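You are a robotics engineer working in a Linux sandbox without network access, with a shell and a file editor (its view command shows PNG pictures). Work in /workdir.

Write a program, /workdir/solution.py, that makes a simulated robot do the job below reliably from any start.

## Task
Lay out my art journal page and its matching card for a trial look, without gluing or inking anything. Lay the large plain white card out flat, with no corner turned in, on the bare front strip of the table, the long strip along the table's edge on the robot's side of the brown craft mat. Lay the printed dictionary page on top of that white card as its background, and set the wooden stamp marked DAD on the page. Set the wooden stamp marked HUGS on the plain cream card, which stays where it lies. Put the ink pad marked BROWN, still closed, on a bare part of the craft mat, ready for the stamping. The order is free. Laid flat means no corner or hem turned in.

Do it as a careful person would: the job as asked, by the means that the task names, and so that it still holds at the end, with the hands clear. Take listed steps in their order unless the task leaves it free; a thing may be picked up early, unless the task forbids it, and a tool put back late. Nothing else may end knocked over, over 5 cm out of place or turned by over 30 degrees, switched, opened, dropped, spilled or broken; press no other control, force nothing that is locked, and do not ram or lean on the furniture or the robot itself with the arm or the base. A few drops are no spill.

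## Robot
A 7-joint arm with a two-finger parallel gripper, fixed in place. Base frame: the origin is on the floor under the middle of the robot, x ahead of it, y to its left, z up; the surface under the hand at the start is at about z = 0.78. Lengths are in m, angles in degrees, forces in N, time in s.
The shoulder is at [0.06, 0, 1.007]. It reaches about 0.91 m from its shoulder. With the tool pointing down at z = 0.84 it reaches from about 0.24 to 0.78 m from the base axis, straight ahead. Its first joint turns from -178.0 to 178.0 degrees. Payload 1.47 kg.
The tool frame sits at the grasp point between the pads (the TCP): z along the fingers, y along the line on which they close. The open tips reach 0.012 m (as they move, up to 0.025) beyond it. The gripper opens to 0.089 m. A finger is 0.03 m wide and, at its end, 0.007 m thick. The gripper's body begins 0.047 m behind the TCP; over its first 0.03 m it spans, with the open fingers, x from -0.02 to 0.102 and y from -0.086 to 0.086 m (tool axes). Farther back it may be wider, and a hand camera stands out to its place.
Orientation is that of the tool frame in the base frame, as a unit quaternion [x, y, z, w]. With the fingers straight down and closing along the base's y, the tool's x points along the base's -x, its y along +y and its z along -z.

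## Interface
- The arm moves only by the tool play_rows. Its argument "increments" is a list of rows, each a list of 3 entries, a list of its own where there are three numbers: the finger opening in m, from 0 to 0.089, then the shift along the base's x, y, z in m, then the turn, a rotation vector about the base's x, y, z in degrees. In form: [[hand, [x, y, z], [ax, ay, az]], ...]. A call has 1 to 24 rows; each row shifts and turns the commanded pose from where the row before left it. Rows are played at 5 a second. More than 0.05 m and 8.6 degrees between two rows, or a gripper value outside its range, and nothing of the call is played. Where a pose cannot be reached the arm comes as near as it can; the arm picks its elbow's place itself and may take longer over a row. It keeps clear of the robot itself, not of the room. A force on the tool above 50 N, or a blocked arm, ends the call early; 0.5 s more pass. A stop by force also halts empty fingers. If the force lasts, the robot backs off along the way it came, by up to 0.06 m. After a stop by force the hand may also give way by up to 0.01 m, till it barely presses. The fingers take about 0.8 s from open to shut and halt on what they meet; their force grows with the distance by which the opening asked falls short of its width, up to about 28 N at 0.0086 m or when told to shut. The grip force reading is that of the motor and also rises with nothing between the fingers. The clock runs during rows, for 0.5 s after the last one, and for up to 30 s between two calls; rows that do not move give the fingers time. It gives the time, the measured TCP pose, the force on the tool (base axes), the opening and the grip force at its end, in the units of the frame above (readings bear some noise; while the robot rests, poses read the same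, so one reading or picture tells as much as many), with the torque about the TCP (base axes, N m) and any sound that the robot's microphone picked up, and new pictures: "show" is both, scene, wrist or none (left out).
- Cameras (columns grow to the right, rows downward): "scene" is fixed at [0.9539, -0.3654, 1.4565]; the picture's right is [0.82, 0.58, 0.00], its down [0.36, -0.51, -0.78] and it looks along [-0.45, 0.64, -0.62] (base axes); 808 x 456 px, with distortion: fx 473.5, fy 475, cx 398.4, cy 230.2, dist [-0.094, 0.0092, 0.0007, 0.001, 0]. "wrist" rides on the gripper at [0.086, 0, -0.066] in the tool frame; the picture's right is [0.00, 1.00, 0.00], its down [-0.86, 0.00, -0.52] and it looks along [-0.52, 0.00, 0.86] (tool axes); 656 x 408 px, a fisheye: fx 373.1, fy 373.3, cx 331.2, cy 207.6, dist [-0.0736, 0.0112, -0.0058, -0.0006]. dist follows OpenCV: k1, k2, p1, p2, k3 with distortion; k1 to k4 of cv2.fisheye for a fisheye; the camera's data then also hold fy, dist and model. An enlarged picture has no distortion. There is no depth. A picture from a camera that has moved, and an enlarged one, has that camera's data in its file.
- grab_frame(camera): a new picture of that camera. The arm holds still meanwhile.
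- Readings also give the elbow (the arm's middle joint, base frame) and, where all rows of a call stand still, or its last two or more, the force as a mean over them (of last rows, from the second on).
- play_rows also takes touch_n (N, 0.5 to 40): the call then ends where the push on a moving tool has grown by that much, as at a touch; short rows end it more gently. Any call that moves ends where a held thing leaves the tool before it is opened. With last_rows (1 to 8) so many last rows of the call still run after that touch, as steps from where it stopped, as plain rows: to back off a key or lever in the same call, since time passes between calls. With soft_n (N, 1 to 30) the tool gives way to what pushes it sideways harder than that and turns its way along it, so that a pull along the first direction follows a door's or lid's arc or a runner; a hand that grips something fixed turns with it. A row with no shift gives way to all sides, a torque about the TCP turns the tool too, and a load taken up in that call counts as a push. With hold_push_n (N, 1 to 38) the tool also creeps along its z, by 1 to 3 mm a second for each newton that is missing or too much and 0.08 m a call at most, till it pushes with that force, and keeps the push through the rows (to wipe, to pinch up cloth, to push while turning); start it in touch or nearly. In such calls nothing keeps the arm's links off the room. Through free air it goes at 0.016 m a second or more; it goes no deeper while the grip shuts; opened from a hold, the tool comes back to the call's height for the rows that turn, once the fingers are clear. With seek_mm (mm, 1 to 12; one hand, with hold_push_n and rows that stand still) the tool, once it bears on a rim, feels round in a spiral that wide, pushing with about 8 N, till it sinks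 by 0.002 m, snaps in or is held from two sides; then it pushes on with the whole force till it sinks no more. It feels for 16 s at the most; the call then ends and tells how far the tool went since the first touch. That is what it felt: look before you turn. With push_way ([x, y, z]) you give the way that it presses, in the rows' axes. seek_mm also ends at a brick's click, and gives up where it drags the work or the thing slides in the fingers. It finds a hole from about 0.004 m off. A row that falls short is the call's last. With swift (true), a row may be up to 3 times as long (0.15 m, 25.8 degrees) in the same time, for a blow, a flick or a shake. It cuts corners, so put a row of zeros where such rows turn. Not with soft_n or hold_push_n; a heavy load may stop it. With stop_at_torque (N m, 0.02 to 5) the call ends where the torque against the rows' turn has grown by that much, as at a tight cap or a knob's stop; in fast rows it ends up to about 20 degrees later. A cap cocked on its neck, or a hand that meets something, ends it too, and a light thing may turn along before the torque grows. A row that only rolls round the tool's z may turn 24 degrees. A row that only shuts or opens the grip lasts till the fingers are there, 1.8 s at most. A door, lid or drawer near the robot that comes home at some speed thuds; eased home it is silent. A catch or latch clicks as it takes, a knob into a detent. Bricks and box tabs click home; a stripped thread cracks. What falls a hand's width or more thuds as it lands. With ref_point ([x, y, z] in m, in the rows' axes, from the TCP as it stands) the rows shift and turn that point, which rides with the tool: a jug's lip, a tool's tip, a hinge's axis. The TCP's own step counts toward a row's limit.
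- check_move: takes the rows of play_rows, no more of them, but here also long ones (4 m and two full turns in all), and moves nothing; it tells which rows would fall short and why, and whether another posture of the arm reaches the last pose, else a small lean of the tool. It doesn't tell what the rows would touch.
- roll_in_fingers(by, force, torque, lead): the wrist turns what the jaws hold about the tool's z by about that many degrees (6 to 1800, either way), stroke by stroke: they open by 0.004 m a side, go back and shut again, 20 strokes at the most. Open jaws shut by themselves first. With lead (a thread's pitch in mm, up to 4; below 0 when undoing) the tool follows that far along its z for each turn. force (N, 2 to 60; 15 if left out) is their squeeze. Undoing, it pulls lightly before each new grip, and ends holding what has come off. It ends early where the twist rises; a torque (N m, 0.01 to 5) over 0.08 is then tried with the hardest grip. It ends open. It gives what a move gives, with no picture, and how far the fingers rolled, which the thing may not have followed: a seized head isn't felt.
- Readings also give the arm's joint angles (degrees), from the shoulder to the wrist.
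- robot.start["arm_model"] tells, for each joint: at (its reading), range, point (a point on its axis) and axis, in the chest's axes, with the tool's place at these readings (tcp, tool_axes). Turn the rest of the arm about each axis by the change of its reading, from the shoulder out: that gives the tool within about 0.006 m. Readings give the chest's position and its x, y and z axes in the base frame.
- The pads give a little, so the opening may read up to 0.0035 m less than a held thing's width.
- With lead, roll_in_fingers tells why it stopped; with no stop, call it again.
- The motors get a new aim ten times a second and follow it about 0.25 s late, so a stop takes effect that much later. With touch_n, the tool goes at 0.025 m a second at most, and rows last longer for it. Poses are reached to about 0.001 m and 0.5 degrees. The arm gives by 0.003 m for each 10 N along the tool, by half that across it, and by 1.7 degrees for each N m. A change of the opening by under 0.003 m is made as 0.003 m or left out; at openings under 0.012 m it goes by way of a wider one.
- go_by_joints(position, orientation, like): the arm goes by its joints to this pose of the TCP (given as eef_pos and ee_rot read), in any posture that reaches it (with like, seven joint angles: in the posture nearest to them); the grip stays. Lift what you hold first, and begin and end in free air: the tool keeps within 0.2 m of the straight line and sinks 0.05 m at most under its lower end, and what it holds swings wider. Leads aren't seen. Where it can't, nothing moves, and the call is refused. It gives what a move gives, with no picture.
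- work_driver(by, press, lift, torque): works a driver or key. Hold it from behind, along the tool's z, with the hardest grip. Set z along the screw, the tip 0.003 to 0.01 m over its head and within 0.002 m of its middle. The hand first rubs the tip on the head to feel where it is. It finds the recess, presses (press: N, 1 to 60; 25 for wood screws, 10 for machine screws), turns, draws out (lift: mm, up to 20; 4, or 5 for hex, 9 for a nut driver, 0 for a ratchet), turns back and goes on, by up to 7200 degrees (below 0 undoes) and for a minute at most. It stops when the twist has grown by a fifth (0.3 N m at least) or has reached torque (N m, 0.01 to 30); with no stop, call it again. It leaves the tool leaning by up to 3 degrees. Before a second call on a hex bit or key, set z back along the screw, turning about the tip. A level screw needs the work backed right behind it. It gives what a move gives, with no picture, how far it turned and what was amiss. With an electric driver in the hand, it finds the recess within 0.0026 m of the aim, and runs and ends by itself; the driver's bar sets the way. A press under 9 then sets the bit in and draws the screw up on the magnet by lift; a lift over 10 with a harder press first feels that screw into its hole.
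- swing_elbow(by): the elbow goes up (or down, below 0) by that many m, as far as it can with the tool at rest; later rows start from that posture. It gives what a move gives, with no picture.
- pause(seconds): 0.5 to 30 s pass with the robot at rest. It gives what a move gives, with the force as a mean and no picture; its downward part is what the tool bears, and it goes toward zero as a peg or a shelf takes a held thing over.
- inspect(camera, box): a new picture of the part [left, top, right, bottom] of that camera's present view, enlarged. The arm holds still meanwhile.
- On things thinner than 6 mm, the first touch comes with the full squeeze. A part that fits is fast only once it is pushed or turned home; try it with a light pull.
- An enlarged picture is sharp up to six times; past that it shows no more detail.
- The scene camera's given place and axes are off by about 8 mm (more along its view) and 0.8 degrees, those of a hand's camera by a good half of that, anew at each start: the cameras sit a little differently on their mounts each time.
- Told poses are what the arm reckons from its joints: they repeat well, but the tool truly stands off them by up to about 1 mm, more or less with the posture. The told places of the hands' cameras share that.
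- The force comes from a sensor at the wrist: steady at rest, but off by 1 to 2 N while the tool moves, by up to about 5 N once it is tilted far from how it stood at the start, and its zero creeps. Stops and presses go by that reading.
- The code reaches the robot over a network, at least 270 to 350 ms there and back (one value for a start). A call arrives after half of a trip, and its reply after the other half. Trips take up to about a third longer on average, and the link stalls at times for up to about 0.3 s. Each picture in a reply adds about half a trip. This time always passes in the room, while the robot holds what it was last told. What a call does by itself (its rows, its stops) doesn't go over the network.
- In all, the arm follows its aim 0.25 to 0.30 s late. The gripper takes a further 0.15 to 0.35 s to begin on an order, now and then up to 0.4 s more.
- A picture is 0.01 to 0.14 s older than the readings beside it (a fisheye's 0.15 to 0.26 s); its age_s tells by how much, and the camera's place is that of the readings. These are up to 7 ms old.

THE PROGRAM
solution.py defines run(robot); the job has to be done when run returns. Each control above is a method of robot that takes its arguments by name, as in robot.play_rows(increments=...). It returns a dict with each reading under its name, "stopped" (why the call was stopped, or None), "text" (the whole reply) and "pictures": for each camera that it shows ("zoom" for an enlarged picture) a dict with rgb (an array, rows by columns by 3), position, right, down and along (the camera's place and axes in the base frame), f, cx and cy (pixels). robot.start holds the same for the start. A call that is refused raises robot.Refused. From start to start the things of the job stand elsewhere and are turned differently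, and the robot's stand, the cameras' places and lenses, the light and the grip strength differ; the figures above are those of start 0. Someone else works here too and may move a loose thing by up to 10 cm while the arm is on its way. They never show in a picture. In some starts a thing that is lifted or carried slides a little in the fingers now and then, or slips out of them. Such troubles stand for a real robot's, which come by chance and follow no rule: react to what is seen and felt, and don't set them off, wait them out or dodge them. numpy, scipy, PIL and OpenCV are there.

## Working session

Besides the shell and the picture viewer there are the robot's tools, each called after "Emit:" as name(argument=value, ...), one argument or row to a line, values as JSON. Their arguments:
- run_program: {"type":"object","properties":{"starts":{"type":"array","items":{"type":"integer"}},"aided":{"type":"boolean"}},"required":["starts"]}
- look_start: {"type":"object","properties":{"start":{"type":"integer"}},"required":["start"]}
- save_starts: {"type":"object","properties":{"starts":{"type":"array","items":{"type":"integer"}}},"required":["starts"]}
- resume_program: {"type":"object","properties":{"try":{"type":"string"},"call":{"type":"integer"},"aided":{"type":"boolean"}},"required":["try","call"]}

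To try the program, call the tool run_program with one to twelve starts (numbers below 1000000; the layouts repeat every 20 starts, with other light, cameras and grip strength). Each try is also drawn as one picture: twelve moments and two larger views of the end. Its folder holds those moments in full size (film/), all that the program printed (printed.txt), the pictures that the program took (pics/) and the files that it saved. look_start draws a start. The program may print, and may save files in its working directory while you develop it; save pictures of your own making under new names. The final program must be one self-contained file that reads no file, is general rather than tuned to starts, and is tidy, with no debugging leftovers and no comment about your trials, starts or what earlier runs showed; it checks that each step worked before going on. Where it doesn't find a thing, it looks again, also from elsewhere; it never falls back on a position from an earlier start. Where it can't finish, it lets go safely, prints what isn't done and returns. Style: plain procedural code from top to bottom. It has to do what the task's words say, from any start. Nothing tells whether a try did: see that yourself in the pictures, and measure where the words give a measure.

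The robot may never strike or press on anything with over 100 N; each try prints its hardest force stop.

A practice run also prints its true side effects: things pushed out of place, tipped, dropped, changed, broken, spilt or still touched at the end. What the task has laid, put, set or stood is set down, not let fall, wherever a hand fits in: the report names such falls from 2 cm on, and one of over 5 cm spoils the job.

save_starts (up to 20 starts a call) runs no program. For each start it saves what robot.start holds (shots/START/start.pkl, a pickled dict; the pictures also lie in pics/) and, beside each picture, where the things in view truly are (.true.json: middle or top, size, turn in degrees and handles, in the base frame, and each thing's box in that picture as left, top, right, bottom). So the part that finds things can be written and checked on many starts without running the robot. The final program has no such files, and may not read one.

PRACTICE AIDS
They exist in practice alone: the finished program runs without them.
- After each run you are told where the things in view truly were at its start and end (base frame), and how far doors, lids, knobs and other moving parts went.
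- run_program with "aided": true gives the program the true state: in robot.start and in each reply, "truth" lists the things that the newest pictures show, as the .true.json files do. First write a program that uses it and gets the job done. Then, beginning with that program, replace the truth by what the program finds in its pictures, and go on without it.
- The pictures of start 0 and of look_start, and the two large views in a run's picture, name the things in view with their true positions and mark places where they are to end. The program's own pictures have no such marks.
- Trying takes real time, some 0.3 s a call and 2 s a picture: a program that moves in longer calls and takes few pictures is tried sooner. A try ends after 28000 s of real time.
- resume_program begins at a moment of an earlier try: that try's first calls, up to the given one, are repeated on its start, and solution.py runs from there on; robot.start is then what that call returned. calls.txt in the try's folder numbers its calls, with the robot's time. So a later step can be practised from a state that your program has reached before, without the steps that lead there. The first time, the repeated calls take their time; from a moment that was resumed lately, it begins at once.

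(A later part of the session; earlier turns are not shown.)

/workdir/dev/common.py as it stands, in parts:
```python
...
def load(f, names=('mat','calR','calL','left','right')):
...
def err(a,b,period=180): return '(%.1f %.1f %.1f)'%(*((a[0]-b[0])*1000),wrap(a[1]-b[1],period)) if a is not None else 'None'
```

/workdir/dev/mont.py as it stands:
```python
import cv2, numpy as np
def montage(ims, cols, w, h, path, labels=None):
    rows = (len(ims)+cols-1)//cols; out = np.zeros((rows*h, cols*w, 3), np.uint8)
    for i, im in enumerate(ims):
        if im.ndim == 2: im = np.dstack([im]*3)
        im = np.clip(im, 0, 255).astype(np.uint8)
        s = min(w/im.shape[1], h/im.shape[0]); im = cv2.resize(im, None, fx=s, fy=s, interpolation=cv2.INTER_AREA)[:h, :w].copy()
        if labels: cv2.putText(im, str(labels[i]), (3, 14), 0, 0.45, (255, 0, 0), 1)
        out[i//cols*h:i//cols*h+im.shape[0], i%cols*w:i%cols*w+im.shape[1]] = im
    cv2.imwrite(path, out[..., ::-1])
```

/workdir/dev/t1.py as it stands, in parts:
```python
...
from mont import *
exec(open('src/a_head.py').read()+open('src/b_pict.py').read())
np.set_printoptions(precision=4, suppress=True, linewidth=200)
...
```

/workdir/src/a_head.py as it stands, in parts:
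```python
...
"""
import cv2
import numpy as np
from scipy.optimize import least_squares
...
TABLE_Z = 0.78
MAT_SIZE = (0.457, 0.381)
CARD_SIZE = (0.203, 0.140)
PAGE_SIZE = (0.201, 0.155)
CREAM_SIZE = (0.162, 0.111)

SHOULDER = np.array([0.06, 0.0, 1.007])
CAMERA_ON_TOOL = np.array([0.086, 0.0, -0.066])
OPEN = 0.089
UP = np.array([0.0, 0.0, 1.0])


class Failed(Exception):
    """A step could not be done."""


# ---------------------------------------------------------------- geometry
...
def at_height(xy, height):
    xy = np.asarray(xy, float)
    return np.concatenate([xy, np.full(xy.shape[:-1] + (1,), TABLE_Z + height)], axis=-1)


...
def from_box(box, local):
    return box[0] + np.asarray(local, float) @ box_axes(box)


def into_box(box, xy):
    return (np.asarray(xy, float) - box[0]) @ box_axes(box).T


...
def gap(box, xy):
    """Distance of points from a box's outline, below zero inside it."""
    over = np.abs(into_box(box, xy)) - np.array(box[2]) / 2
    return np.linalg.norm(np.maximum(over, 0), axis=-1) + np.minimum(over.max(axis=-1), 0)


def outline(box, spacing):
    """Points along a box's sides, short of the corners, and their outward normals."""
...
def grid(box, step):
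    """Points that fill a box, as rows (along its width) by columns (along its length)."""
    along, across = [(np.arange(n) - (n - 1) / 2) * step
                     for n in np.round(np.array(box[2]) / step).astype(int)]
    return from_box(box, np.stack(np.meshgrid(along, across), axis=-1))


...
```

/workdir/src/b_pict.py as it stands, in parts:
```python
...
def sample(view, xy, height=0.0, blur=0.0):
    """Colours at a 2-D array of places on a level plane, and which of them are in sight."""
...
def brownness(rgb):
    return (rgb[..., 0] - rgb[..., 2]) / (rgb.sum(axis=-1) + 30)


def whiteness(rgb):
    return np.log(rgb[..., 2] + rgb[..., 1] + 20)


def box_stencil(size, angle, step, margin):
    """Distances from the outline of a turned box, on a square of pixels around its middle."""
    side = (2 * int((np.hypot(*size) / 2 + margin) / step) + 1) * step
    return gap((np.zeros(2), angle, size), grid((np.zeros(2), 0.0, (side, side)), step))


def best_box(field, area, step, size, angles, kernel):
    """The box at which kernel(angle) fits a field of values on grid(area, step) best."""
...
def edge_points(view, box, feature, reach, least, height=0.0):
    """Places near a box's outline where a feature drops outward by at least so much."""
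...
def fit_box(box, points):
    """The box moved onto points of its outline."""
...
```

View /workdir/v/a.png

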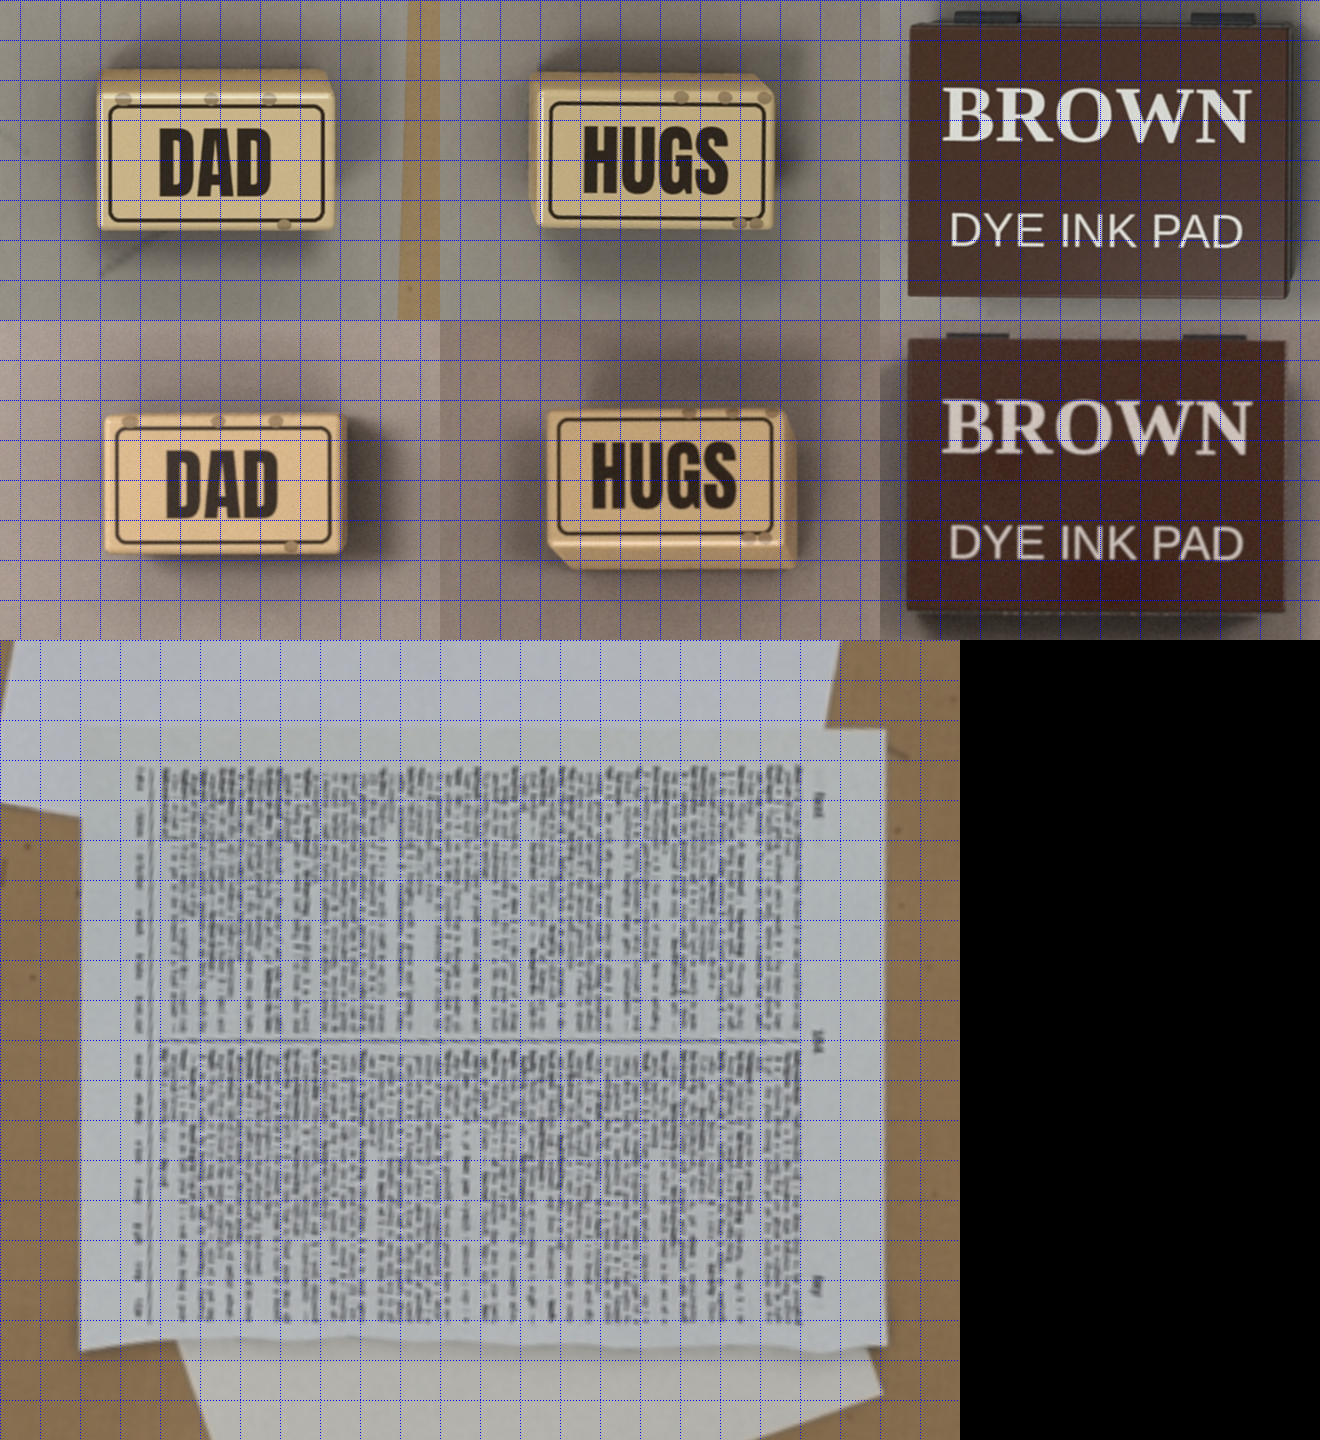

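```bash
cd /workdir
python3 - <<'EOF'
s=open('src/a_head.py').read()
s=s.replace('''CREAM_SIZE = (0.162, 0.111)
''','''CREAM_SIZE = (0.162, 0.111)
PRINT_SIZE = (0.160, 0.138)

# What is lifted: its size, its height, and its lettering as (text, width, height, place, stroke).
THINGS = {
    "BROWN": ((0.095, 0.068), 0.020, [("BROWN", 0.077, 0.0135, 0.0115, 18),
                                      ("DYE INK PAD", 0.073, 0.0085, -0.0175, 12)]),
    "HUGS": ((0.060, 0.035), 0.0255, [("HUGS", 0.0365, 0.017, 0.0, 30)]),
    "DAD": ((0.060, 0.035), 0.0255, [("DAD", 0.028, 0.017, 0.0, 30)]),
}
STAMP_FRAME = (0.0535, 0.029)
''')
open('src/a_head.py','w').write(s)
EOF
cat > src/c_find.py <<'EOF'
# ---------------------------------------------------------------- the sheets

def find_page(view, area):
    """The dictionary page, by its block of print; None if it isn't in sight."""
    rgb, seen = sample(view, grid(area, 0.001), 0.001, 0.0004)
    grey = rgb.mean(axis=-1)
    paper = cv2.morphologyEx(grey, cv2.MORPH_CLOSE, np.ones((7, 7), np.uint8))
    ink = cv2.blur((paper - grey) / (paper + 10), (3, 3)) * seen
    ink = np.clip((ink - 0.03) / 0.04, 0, 1).astype(np.float32)
    step = 0.002
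    ink = cv2.resize(ink, grid(area, step).shape[1::-1], interpolation=cv2.INTER_AREA)

    def kernel(angle):
        away = box_stencil(PRINT_SIZE, angle, step, 0.01)
        block, rim, margin = away < 0, (away < 0) & (away > -0.008), (away > 0) & (away < 0.008)
        return 0.5 * block / block.sum() + 0.5 * rim / rim.sum() - 0.6 * margin / margin.sum()

    score, page = best_box(ink, area, step, PAGE_SIZE, np.arange(0, 180, 2.0), kernel)
    if score < 0.4:
        return None
    for reach in (0.005, 0.003):
        page = fit_box(page, edge_points(view, page, whiteness, reach, 0.05, 0.001))
    return page


def paper_level(view, page):
    """The whiteness of the page's unprinted margins."""
    margin = outline((page[0], page[1], np.array(PAGE_SIZE) - 0.011), 0.004)[0]
    rgb, seen = sample(view, margin[None], 0.001)
    return float(np.median(whiteness(rgb)[seen])) if seen.any() else float(whiteness(rgb).max())


def find_card(view, area, size, covers, level):
    """A plain card that may lie partly under the covers; None if too little of it shows."""
    step = 0.002
    places = grid(area, step)
    rgb, seen = sample(view, places, 0.001, step / 2)
    for cover in covers:
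        seen &= gap(cover, places) > 0.004
    white = whiteness(rgb)
    slope = np.array(np.gradient(white))
    steep = np.hypot(*slope) + 1e-6
    slope *= seen * (white > level - 0.35) * np.clip((steep - 0.012) / 0.025, 0, 1) / steep
    outward = -np.gradient(slope[0], axis=0) - np.gradient(slope[1], axis=1)
    dark = seen * np.clip((level - 0.18 - white) / 0.1, 0, 1)

    def kernel(angle):
        return np.clip(0.5 - box_stencil(size, angle, step, 0.004) / step, 0, 1)

    field = step * (outward - 0.06 * dark)
    score, card = best_box(field, area, step, size, np.arange(0, 180, 2.0), kernel)
    if score < 0.6 * size[0]:
        return None
    for reach in (0.006, 0.003):
        points = edge_points(view, card, whiteness, reach, 0.05, 0.0005)
        for cover in covers:
            points = points[gap(cover, points) > 0.003]
        card = fit_box(card, points)
    return card if len(points) * 0.005 > 0.5 * size[0] else None


# ---------------------------------------------------------------- the stamps and the ink pad

def label_picture(name, step):
    """The top of a thing as it should look: light wood with dark print, or the reverse for the pad."""
    size, _, lines = THINGS[name]
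    fine = 0.00025
    face = (np.zeros(2), 0.0, np.array(size) - 0.003)
    places = grid(face, fine)
    ink = np.zeros(places.shape[:2], np.float32)
    for text, width, height, place, stroke in lines:
        word = np.zeros((200, 1400), np.uint8)
        cv2.putText(word, text, (30, 160), cv2.FONT_HERSHEY_SIMPLEX, 5, 255, stroke)
        left, top, wide, high = cv2.boundingRect(word)
        columns, rows = round(width / fine), round(height / fine)
        word = cv2.resize(word[top:top + high, left:left + wide], (columns, rows), interpolation=cv2.INTER_AREA)
        top, left = (len(ink) - rows) // 2 + round(place / fine), (ink.shape[1] - columns) // 2
        ink[top:top + rows, left:left + columns] = word[::-1] / 255
    if name != "BROWN":
        ink = -ink - (np.abs(gap((np.zeros(2), 0.0, STAMP_FRAME), places)) < 0.0004)
    ink = cv2.GaussianBlur(ink.astype(np.float32), (0, 0), 0.6 * max(step, 0.001) / fine)
    return cv2.resize(ink, grid(face, step).shape[1::-1], interpolation=cv2.INTER_AREA)


def right_colour(view, name, box):
    rgb = sample(view, grid((box[0], box[1], np.array(box[2]) - 0.006), 0.002), THINGS[name][1])[0]
    return brownness(np.median(rgb, axis=(0, 1))) > 0.04


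def match_label(view, name, middle, reach, step, angles, count=1):
    """The best few (score, box) for a thing's top within reach of a place."""
    size, height, _ = THINGS[name]
    label = label_picture(name, step)
    side = 2 * reach + np.hypot(*size)
    rgb, seen = sample(view, grid((middle, 0.0, (side, side)), step), height, 0.5 * max(step, 0.001))
    grey = rgb.mean(axis=-1)
    grey[~seen] = np.median(grey)
    grey += 1.5 * (np.indices(grey.shape).sum(axis=0) % 2)
    centre = (len(grey) - 1) / 2
    found = []
    for angle in angles:
        turned = cv2.warpAffine(grey, cv2.getRotationMatrix2D((centre, centre), float(angle), 1.0),
                                grey.shape, borderMode=cv2.BORDER_REPLICATE)
        scores = cv2.matchTemplate(turned, label, cv2.TM_CCOEFF_NORMED)
        for _ in range(count):
            _, score, _, spot = cv2.minMaxLoc(scores)
            local = (np.array(spot) + (np.array(label.shape[::-1]) - 1) / 2 - centre) * step
            found.append((score, (from_box((middle, angle), local), float(angle), size)))
            cv2.circle(scores, spot, int(0.03 / step), -1.0, -1)
    best = []
    for score, box in sorted(found, key=lambda item: -item[0]):
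        if len(best) < count and all(np.linalg.norm(box[0] - other[0]) > 0.03 for _, other in best):
            best.append((score, box))
    return best


def read_label(view, name, middle, reach):
    """The thing's box if its lettering is read near that place, else None."""
    def closest(word):
        _, box = match_label(view, word, middle, reach, 0.0015, np.arange(0, 360, 6))[0]
        return match_label(view, word, box[0], 0.006, 0.0005, box[1] + np.arange(-6, 6.1, 1))[0]

    score, box = closest(name)
    if score < 0.62 or not right_colour(view, name, box):
        return None
    for other in THINGS:
        if other != name and THINGS[other][0] == box[2]:
            turns = [box[1], box[1] + 180]
            if match_label(view, other, box[0], 0.006, 0.0005, turns)[0][0] > score:
                return None
    return box


EOF
cat > dev/t3.py <<'EOF'
exec(open('dev/common.py').read())
for f in sorted(glob.glob('runs/004*/log.pkl')):
    V,T,mat,mount=load(f)
    print(f)
    for k in ('mat','mat2'):
        t0=time.time(); v=V[k]; area=(mat[0],mat[1],(0.56,0.48))
        page=find_page(v,area); lv=paper_level(v,page)
        card=find_card(v,area,CARD_SIZE,[page],lv); cream=find_card(v,area,CREAM_SIZE,[page,card],lv)
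        print('  ',k,err(page,T['page']),err(card,T['card']),err(cream,T['cream']),'%.1fs'%(time.time()-t0))
    for name,z,w in (('DAD','zdad','left'),('HUGS','zhugs','right'),('BROWN','zpad','right')):
        t0=time.time()
        c=match_label(V[w],name,V[w]['position'][:2],0.35,0.002,np.arange(0,360,10),3)
        t1=time.time()
        s=' '.join('%.2f%s'%(a,'*' if np.linalg.norm(b[0]-T[name][0])<0.01 else '') for a,b in c)
        sc=[]
        for n in THINGS:
            _,b=match_label(V[z],n,T[name][0],0.02,0.0015,np.arange(0,360,6))[0]
            sc.append('%s %.2f'%(n,match_label(V[z],n,b[0],0.006,0.0005,b[1]+np.arange(-6,6.1,1))[0][0]))
        print('  ',name,s,'%.1fs'%(t1-t0),sc,err(read_label(V[z],name,T[name][0],0.02),T[name],360))
montage([255*(1+label_picture(n,0.0005)[::-1])-(255 if n=='BROWN' else 0) for n in THINGS],3,400,280,'v/a.png')
EOF
python3 dev/t3.py
```

```text
runs/004_start0/log.pklTraceback (most recent call last):
  File "/workdir/dev/t3.py", line 7, in <module>
    page=find_page(v,area); lv=paper_level(v,page)
                               ~~~~~~~~~~~^^^^^^^^
  File "<string>", line 28, in paper_level
TypeError: 'NoneType' object is not subscriptable
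```

View /workdir/v/a.png

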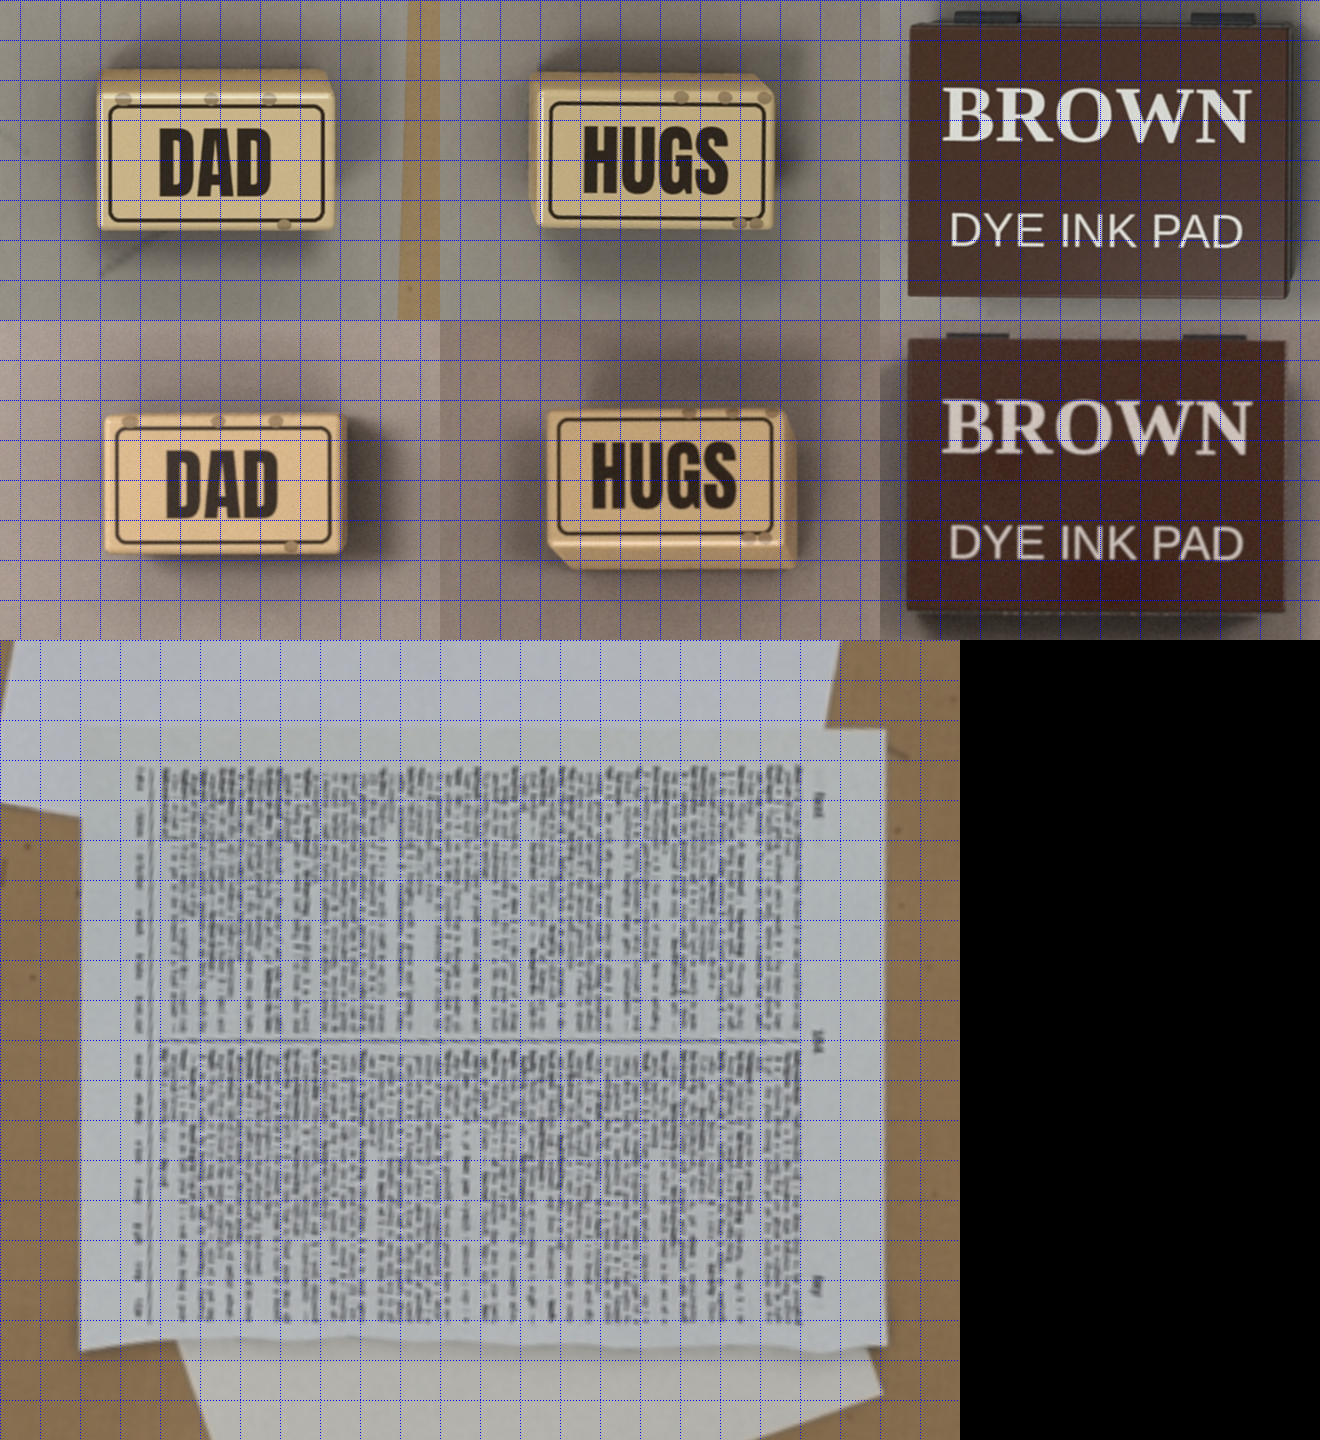

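```bash
cd /workdir; cat > dev/t4.py <<'EOF'
exec(open('dev/common.py').read())
ims=[]
for f in sorted(glob.glob('runs/004*/log.pkl'))[:3]:
    V,T,mat,mount=load(f)
    for k in ('mat','mat2','zpile'):
        area=(mat[0],mat[1],(0.5,0.3))
        rgb, seen = sample(V[k], grid(area, 0.001), 0.001, 0.0004)
        grey = rgb.mean(axis=-1)
        paper = cv2.morphologyEx(grey, cv2.MORPH_CLOSE, np.ones((7, 7), np.uint8))
        ink = cv2.blur((paper - grey) / (paper + 10), (3, 3)) * seen
        ims.append(ink[::-1]*1500)
montage(ims,3,400,240,'v/a.png')
EOF
python3 dev/t4.py
```

```text
(no output)
```

View /workdir/v/a.png

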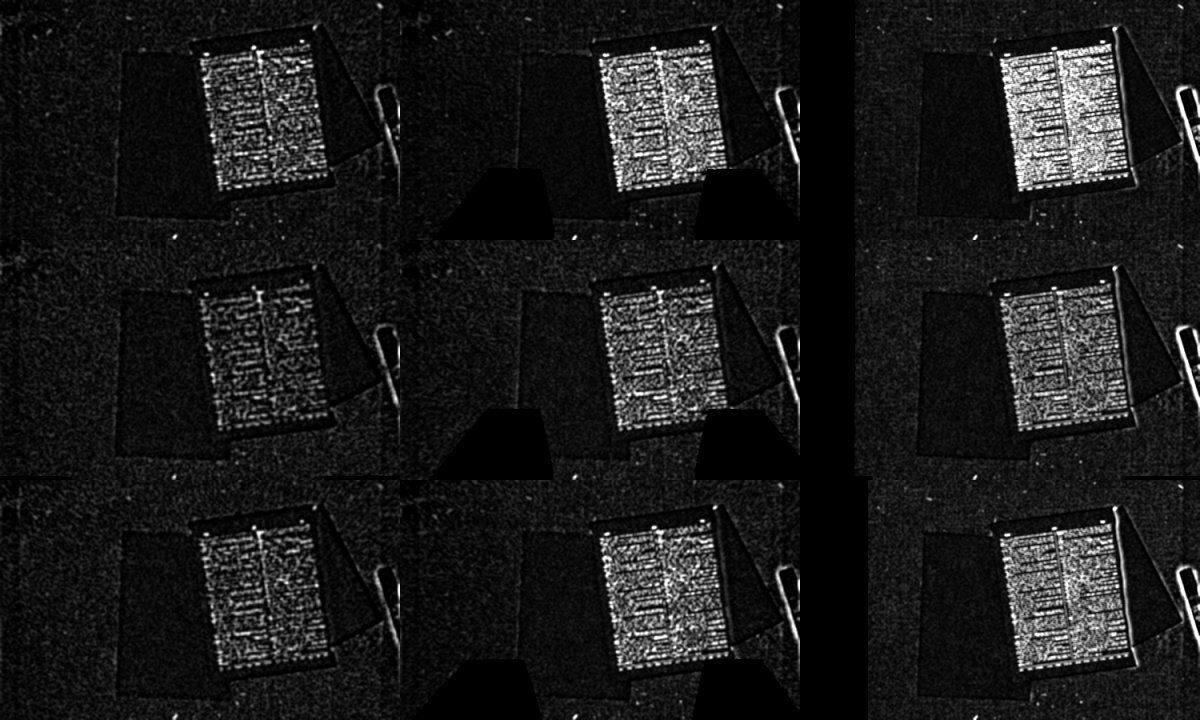

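```bash
cd /workdir; cat > dev/t4.py <<'EOF'
exec(open('dev/common.py').read())
_b=best_box
def best_box(*a):
    r=_b(*a); print('   score %.2f'%r[0], into_box(mat,r[1][0])*1000, r[1][1]-mat[1], 'field',a[0].min(),a[0].max()); return r
for f in sorted(glob.glob('runs/004*/log.pkl'))[:2]:
    V,T,mat,mount=load(f)
    for k in ('mat','mat2','zpile'):
        find_page(V[k],(mat[0],mat[1],(0.56,0.48)))
EOF
python3 dev/t4.py
```

```text
   score 0.36 [79. 11.] 98.0 field 0.0 1.0
   score 0.63 [79.  7.] 98.0 field 0.0 1.0
   score 0.67 [79.  7.] 98.0 field 0.0 1.0
   score 0.19 [79.  1.] 98.0 field 0.0 1.0
   score 0.42 [79.  7.] 98.0 field 0.0 1.0
   score 0.47 [79.  7.] 98.0 field 0.0 1.0
```

```bash
cd /workdir; python3 - <<'EOF'
s=open('src/c_find.py').read()
old=s[s.index("    rgb, seen = sample(view, grid(area, 0.001), 0.001, 0.0004)"):s.index("    score, page = best_box(ink")]
new='''    step = 0.002
    rgb, seen = sample(view, grid(area, step), 0.001, step / 2)
    white = whiteness(rgb)
    ink = np.clip((cv2.dilate(white, np.ones((11, 11), np.uint8)) - white - 0.07) / 0.06, 0, 1)
    brown = np.clip((brownness(rgb) - 0.12) / 0.04, 0, 1)

    def kernel(angle):
        away = box_stencil(PRINT_SIZE, angle, step, 0.01)
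        block, rim, margin = away < 0, (away < 0) & (away > -0.007), (away > 0.001) & (away < 0.006)
        return 0.4 * block / block.sum() + 0.6 * rim / rim.sum() - 0.7 * margin / margin.sum()

'''
s=s.replace(old,new).replace("score, page = best_box(ink, area","score, page = best_box(ink * seen * (1 - brown), area")
open('src/c_find.py','w').write(s)
EOF
python3 dev/t4.py; python3 dev/t3.py
```

```text
   score 0.53 [79.  9.] 98.0 field 0.0 1.0
   score 0.57 [79.  7.] 98.0 field 0.0 1.0
   score 0.56 [79.  9.] 98.0 field 0.0 1.0
   score 0.48 [79.  7.] 98.0 field 0.0 1.0
   score 0.54 [79.  7.] 98.0 field 0.0 1.0
   score 0.53 [79.  7.] 98.0 field 0.0 1.0
runs/004_start0/log.pkl
   mat (-0.1 0.6 -0.4) (-0.4 0.8 -0.1) (1.2 -0.3 -0.0) 1.3s
   mat2 (-1.3 0.5 -0.1) (-1.4 0.4 -0.2) (0.3 -0.7 0.1) 1.3s
   DAD 0.89* 0.52 0.51 0.1s ['BROWN 0.27', 'HUGS 0.64', 'DAD 0.87'] (-0.1 -1.2 0.0)
   HUGS 0.90* 0.63 0.59 0.1s ['BROWN 0.25', 'HUGS 0.89', 'DAD 0.63'] (-0.9 -0.5 0.0)
   BROWN 0.81* 0.60 0.59 0.1s ['BROWN 0.75', 'HUGS 0.41', 'DAD 0.38'] (-1.4 0.6 0.0)
runs/004_start1/log.pkl
   mat (-0.3 0.4 -0.2) (-0.9 0.1 0.0) (0.9 -0.8 0.1) 1.2s
   mat2 (0.0 -0.0 -0.0) (-0.6 -0.3 -0.1) (1.1 -1.4 0.1) 1.2s
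   DAD 0.90* 0.56 0.55 0.1s ['BROWN 0.23', 'HUGS 0.65', 'DAD 0.87'] (0.2 -1.6 0.0)
   HUGS 0.86* 0.60 0.58 0.1s ['BROWN 0.31', 'HUGS 0.89', 'DAD 0.62'] (0.6 -1.5 0.0)
   BROWN 0.88* 0.60 0.60 0.1s ['BROWN 0.77', 'HUGS 0.40', 'DAD 0.37'] (-1.2 -2.2 0.0)
runs/004_start10/log.pkl
   mat (-0.8 1.2 -0.5) (-1.2 0.8 0.2) (0.9 -0.2 0.2) 1.3s
   mat2 (-0.5 1.3 -0.6) (-1.1 0.8 0.0) (1.2 -0.6 0.1) 1.3s
   DAD 0.60 0.55 0.54 0.1s ['BROWN 0.29', 'HUGS 0.39', 'DAD 0.45'] None
   HUGS 0.91* 0.61 0.58 0.1s ['BROWN 0.25', 'HUGS 0.90', 'DAD 0.63'] (-0.5 -0.9 0.0)
   BROWN 0.88* 0.57 0.55 0.1s ['BROWN 0.77', 'HUGS 0.35', 'DAD 0.32'] (0.2 -0.5 0.0)
runs/004_start2/log.pkl
   mat (-0.7 0.3 -0.2) (-1.1 0.0 0.0) (0.0 -0.5 0.1) 1.3s
   mat2 (-1.3 0.5 -0.3) (-0.7 -0.4 -0.1) (0.3 -1.1 0.0) 1.4s
   DAD 0.55 0.54 0.52 0.1s ['BROWN 0.34', 'HUGS 0.36', 'DAD 0.25'] None
   HUGS 0.85* 0.68 0.58 0.1s ['BROWN 0.20', 'HUGS 0.88', 'DAD 0.63'] (-1.6 -1.1 0.0)
   BROWN 0.83* 0.61 0.60 0.1s ['BROWN 0.74', 'HUGS 0.37', 'DAD 0.35'] (-2.0 -0.1 1.0)
runs/004_start3/log.pkl
   mat (0.7 -2.5 -0.6) (0.5 -2.0 -0.4) (1.8 -3.6 -0.0) 1.4s
   mat2 (-0.0 -2.5 -0.5) (0.1 -2.0 -0.5) (0.8 -3.4 -0.1) 1.3s
   DAD 0.84* 0.61 0.54 0.1s ['BROWN 0.25', 'HUGS 0.63', 'DAD 0.85'] (1.2 -2.2 0.0)
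   HUGS 0.88* 0.60 0.52 0.1s ['BROWN 0.24', 'HUGS 0.89', 'DAD 0.62'] (-0.7 -3.2 0.0)
   BROWN 0.85* 0.56 0.56 0.1s ['BROWN 0.76', 'HUGS 0.43', 'DAD 0.37'] (-1.1 -1.1 0.0)
runs/004_start7/log.pkl
   mat (1.3 1.8 -0.3) (1.1 1.7 -0.0) (0.8 0.2 0.0) 1.4s
   mat2 (1.4 1.2 -0.2) (0.9 1.2 -0.1) (0.9 -0.8 0.0) 1.3s
   DAD 0.88* 0.61 0.57 0.1s ['BROWN 0.27', 'HUGS 0.64', 'DAD 0.87'] (0.7 -0.1 0.0)
   HUGS 0.88* 0.58 0.57 0.1s ['BROWN 0.24', 'HUGS 0.90', 'DAD 0.63'] (0.5 0.3 0.0)
   BROWN 0.72* 0.63 0.59 0.1s ['BROWN 0.73', 'HUGS 0.40', 'DAD 0.36'] (-0.5 -0.5 0.0)
```

```bash
cd /workdir; python3 - <<'EOF'
s=open('src/c_find.py').read()
s=s.replace("if score < 0.4:","if score < 0.35:")
s=s.replace("    if score < 0.62 or not right_colour","    if score < (0.6 if name == \"BROWN\" else 0.72) or not right_colour")
s+='''# ---------------------------------------------------------------- everything else on the table

def clutter_picture(view, mat, edge, known):
    """On a grid over the table: 1 where a view shows something else than table, 0 where not, -1 unseen."""
    places = grid(map_area(mat), MAP_STEP)
    rgb, seen = sample(view, places, blur=MAP_STEP / 2)
    depth = into_box(mat, places)[..., 1]
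    table = (depth > 0.012 - edge) & (gap(mat, places) > 0.01)
    logs = np.log(rgb + 20)
    tint = logs - logs.mean(axis=-1, keepdims=True)
    strip = seen & table & (depth < -MAT_SIZE[1] / 2)
    plain = np.median(tint[strip if strip.sum() > 200 else seen], axis=0)
    sharp = cv2.morphologyEx(logs.mean(axis=-1), cv2.MORPH_GRADIENT, np.ones((3, 3), np.uint8))
    busy = seen & table & ((np.abs(tint - plain).max(axis=-1) > 0.09) | (sharp > 0.16))
    for name, box in known.items():
        for height in (0.0, THINGS[name][1]):
            busy &= gap(box, through(view, at_height(places, 0.0), height)) > 0.015
    busy = cv2.morphologyEx(busy.astype(np.uint8), cv2.MORPH_CLOSE, np.ones((7, 7), np.uint8))
    return np.where(seen, busy, -1).astype(np.int8)


def map_area(mat):
    return from_box(mat, [0.0, -0.1]), mat[1], (2.0, 1.0)


def through(view, points, height):
    """Where the camera's rays through points cross the level plane at a height."""
    way = points - view["position"]
    share = (TABLE_Z + height - view["position"][2]) / np.minimum(way[..., 2:], -1e-3)
    return view["position"][:2] + way[..., :2] * share


def cluttered(job, points):
    """Which points may lie within something: those that every view that sees them shows as busy."""
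    area = map_area(job.mat)
    busy, free = np.zeros(points.shape[:-1], bool), np.zeros(points.shape[:-1], bool)
    for view, picture in job.clutter:
        cell = (into_box(area, through(view, points, 0.0)) + np.array(area[2]) / 2) / MAP_STEP
        cell = np.clip(cell.astype(int), 0, np.array(picture.shape[::-1]) - 1)
        value = picture[cell[..., 1], cell[..., 0]]
        busy |= value == 1
        free |= value == 0
    return busy & ~free


'''
open('src/c_find.py','w').write(s)
s=open('src/a_head.py').read()
s=s.replace("OPEN = 0.089\n","OPEN = 0.089\nMAP_STEP = 0.004\n").replace("import cv2\n","from types import SimpleNamespace\n\nimport cv2\n")
open('src/a_head.py','w').write(s)
EOF
cat > dev/t4.py <<'EOF'
exec(open('dev/common.py').read())
ims=[]
for f in ['runs/004_start1/log.pkl','runs/004_start10/log.pkl']:
    V,T,mat,mount=load(f)
    job=SimpleNamespace(mat=mat,clutter=[])
    for k in ('mat','left','right'):
        c=clutter_picture(V[k],mat,0.47,{n:T[n] for n in THINGS}); job.clutter.append((V[k],c))
        im=sample(V[k],grid(map_area(mat),MAP_STEP))[0]
        im[c==-1]=0; im[c==1]=im[c==1]*0.6+[0,100,0]
        ims.append(im[::-1])
    for h in (0.005,0.04,0.08):
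        ims.append(255*cluttered(job,at_height(grid(map_area(mat),MAP_STEP),h))[::-1].astype(float))
montage(ims,3,540,270,'v/a.png')
EOF
python3 dev/t4.py
```

```text
(no output)
```

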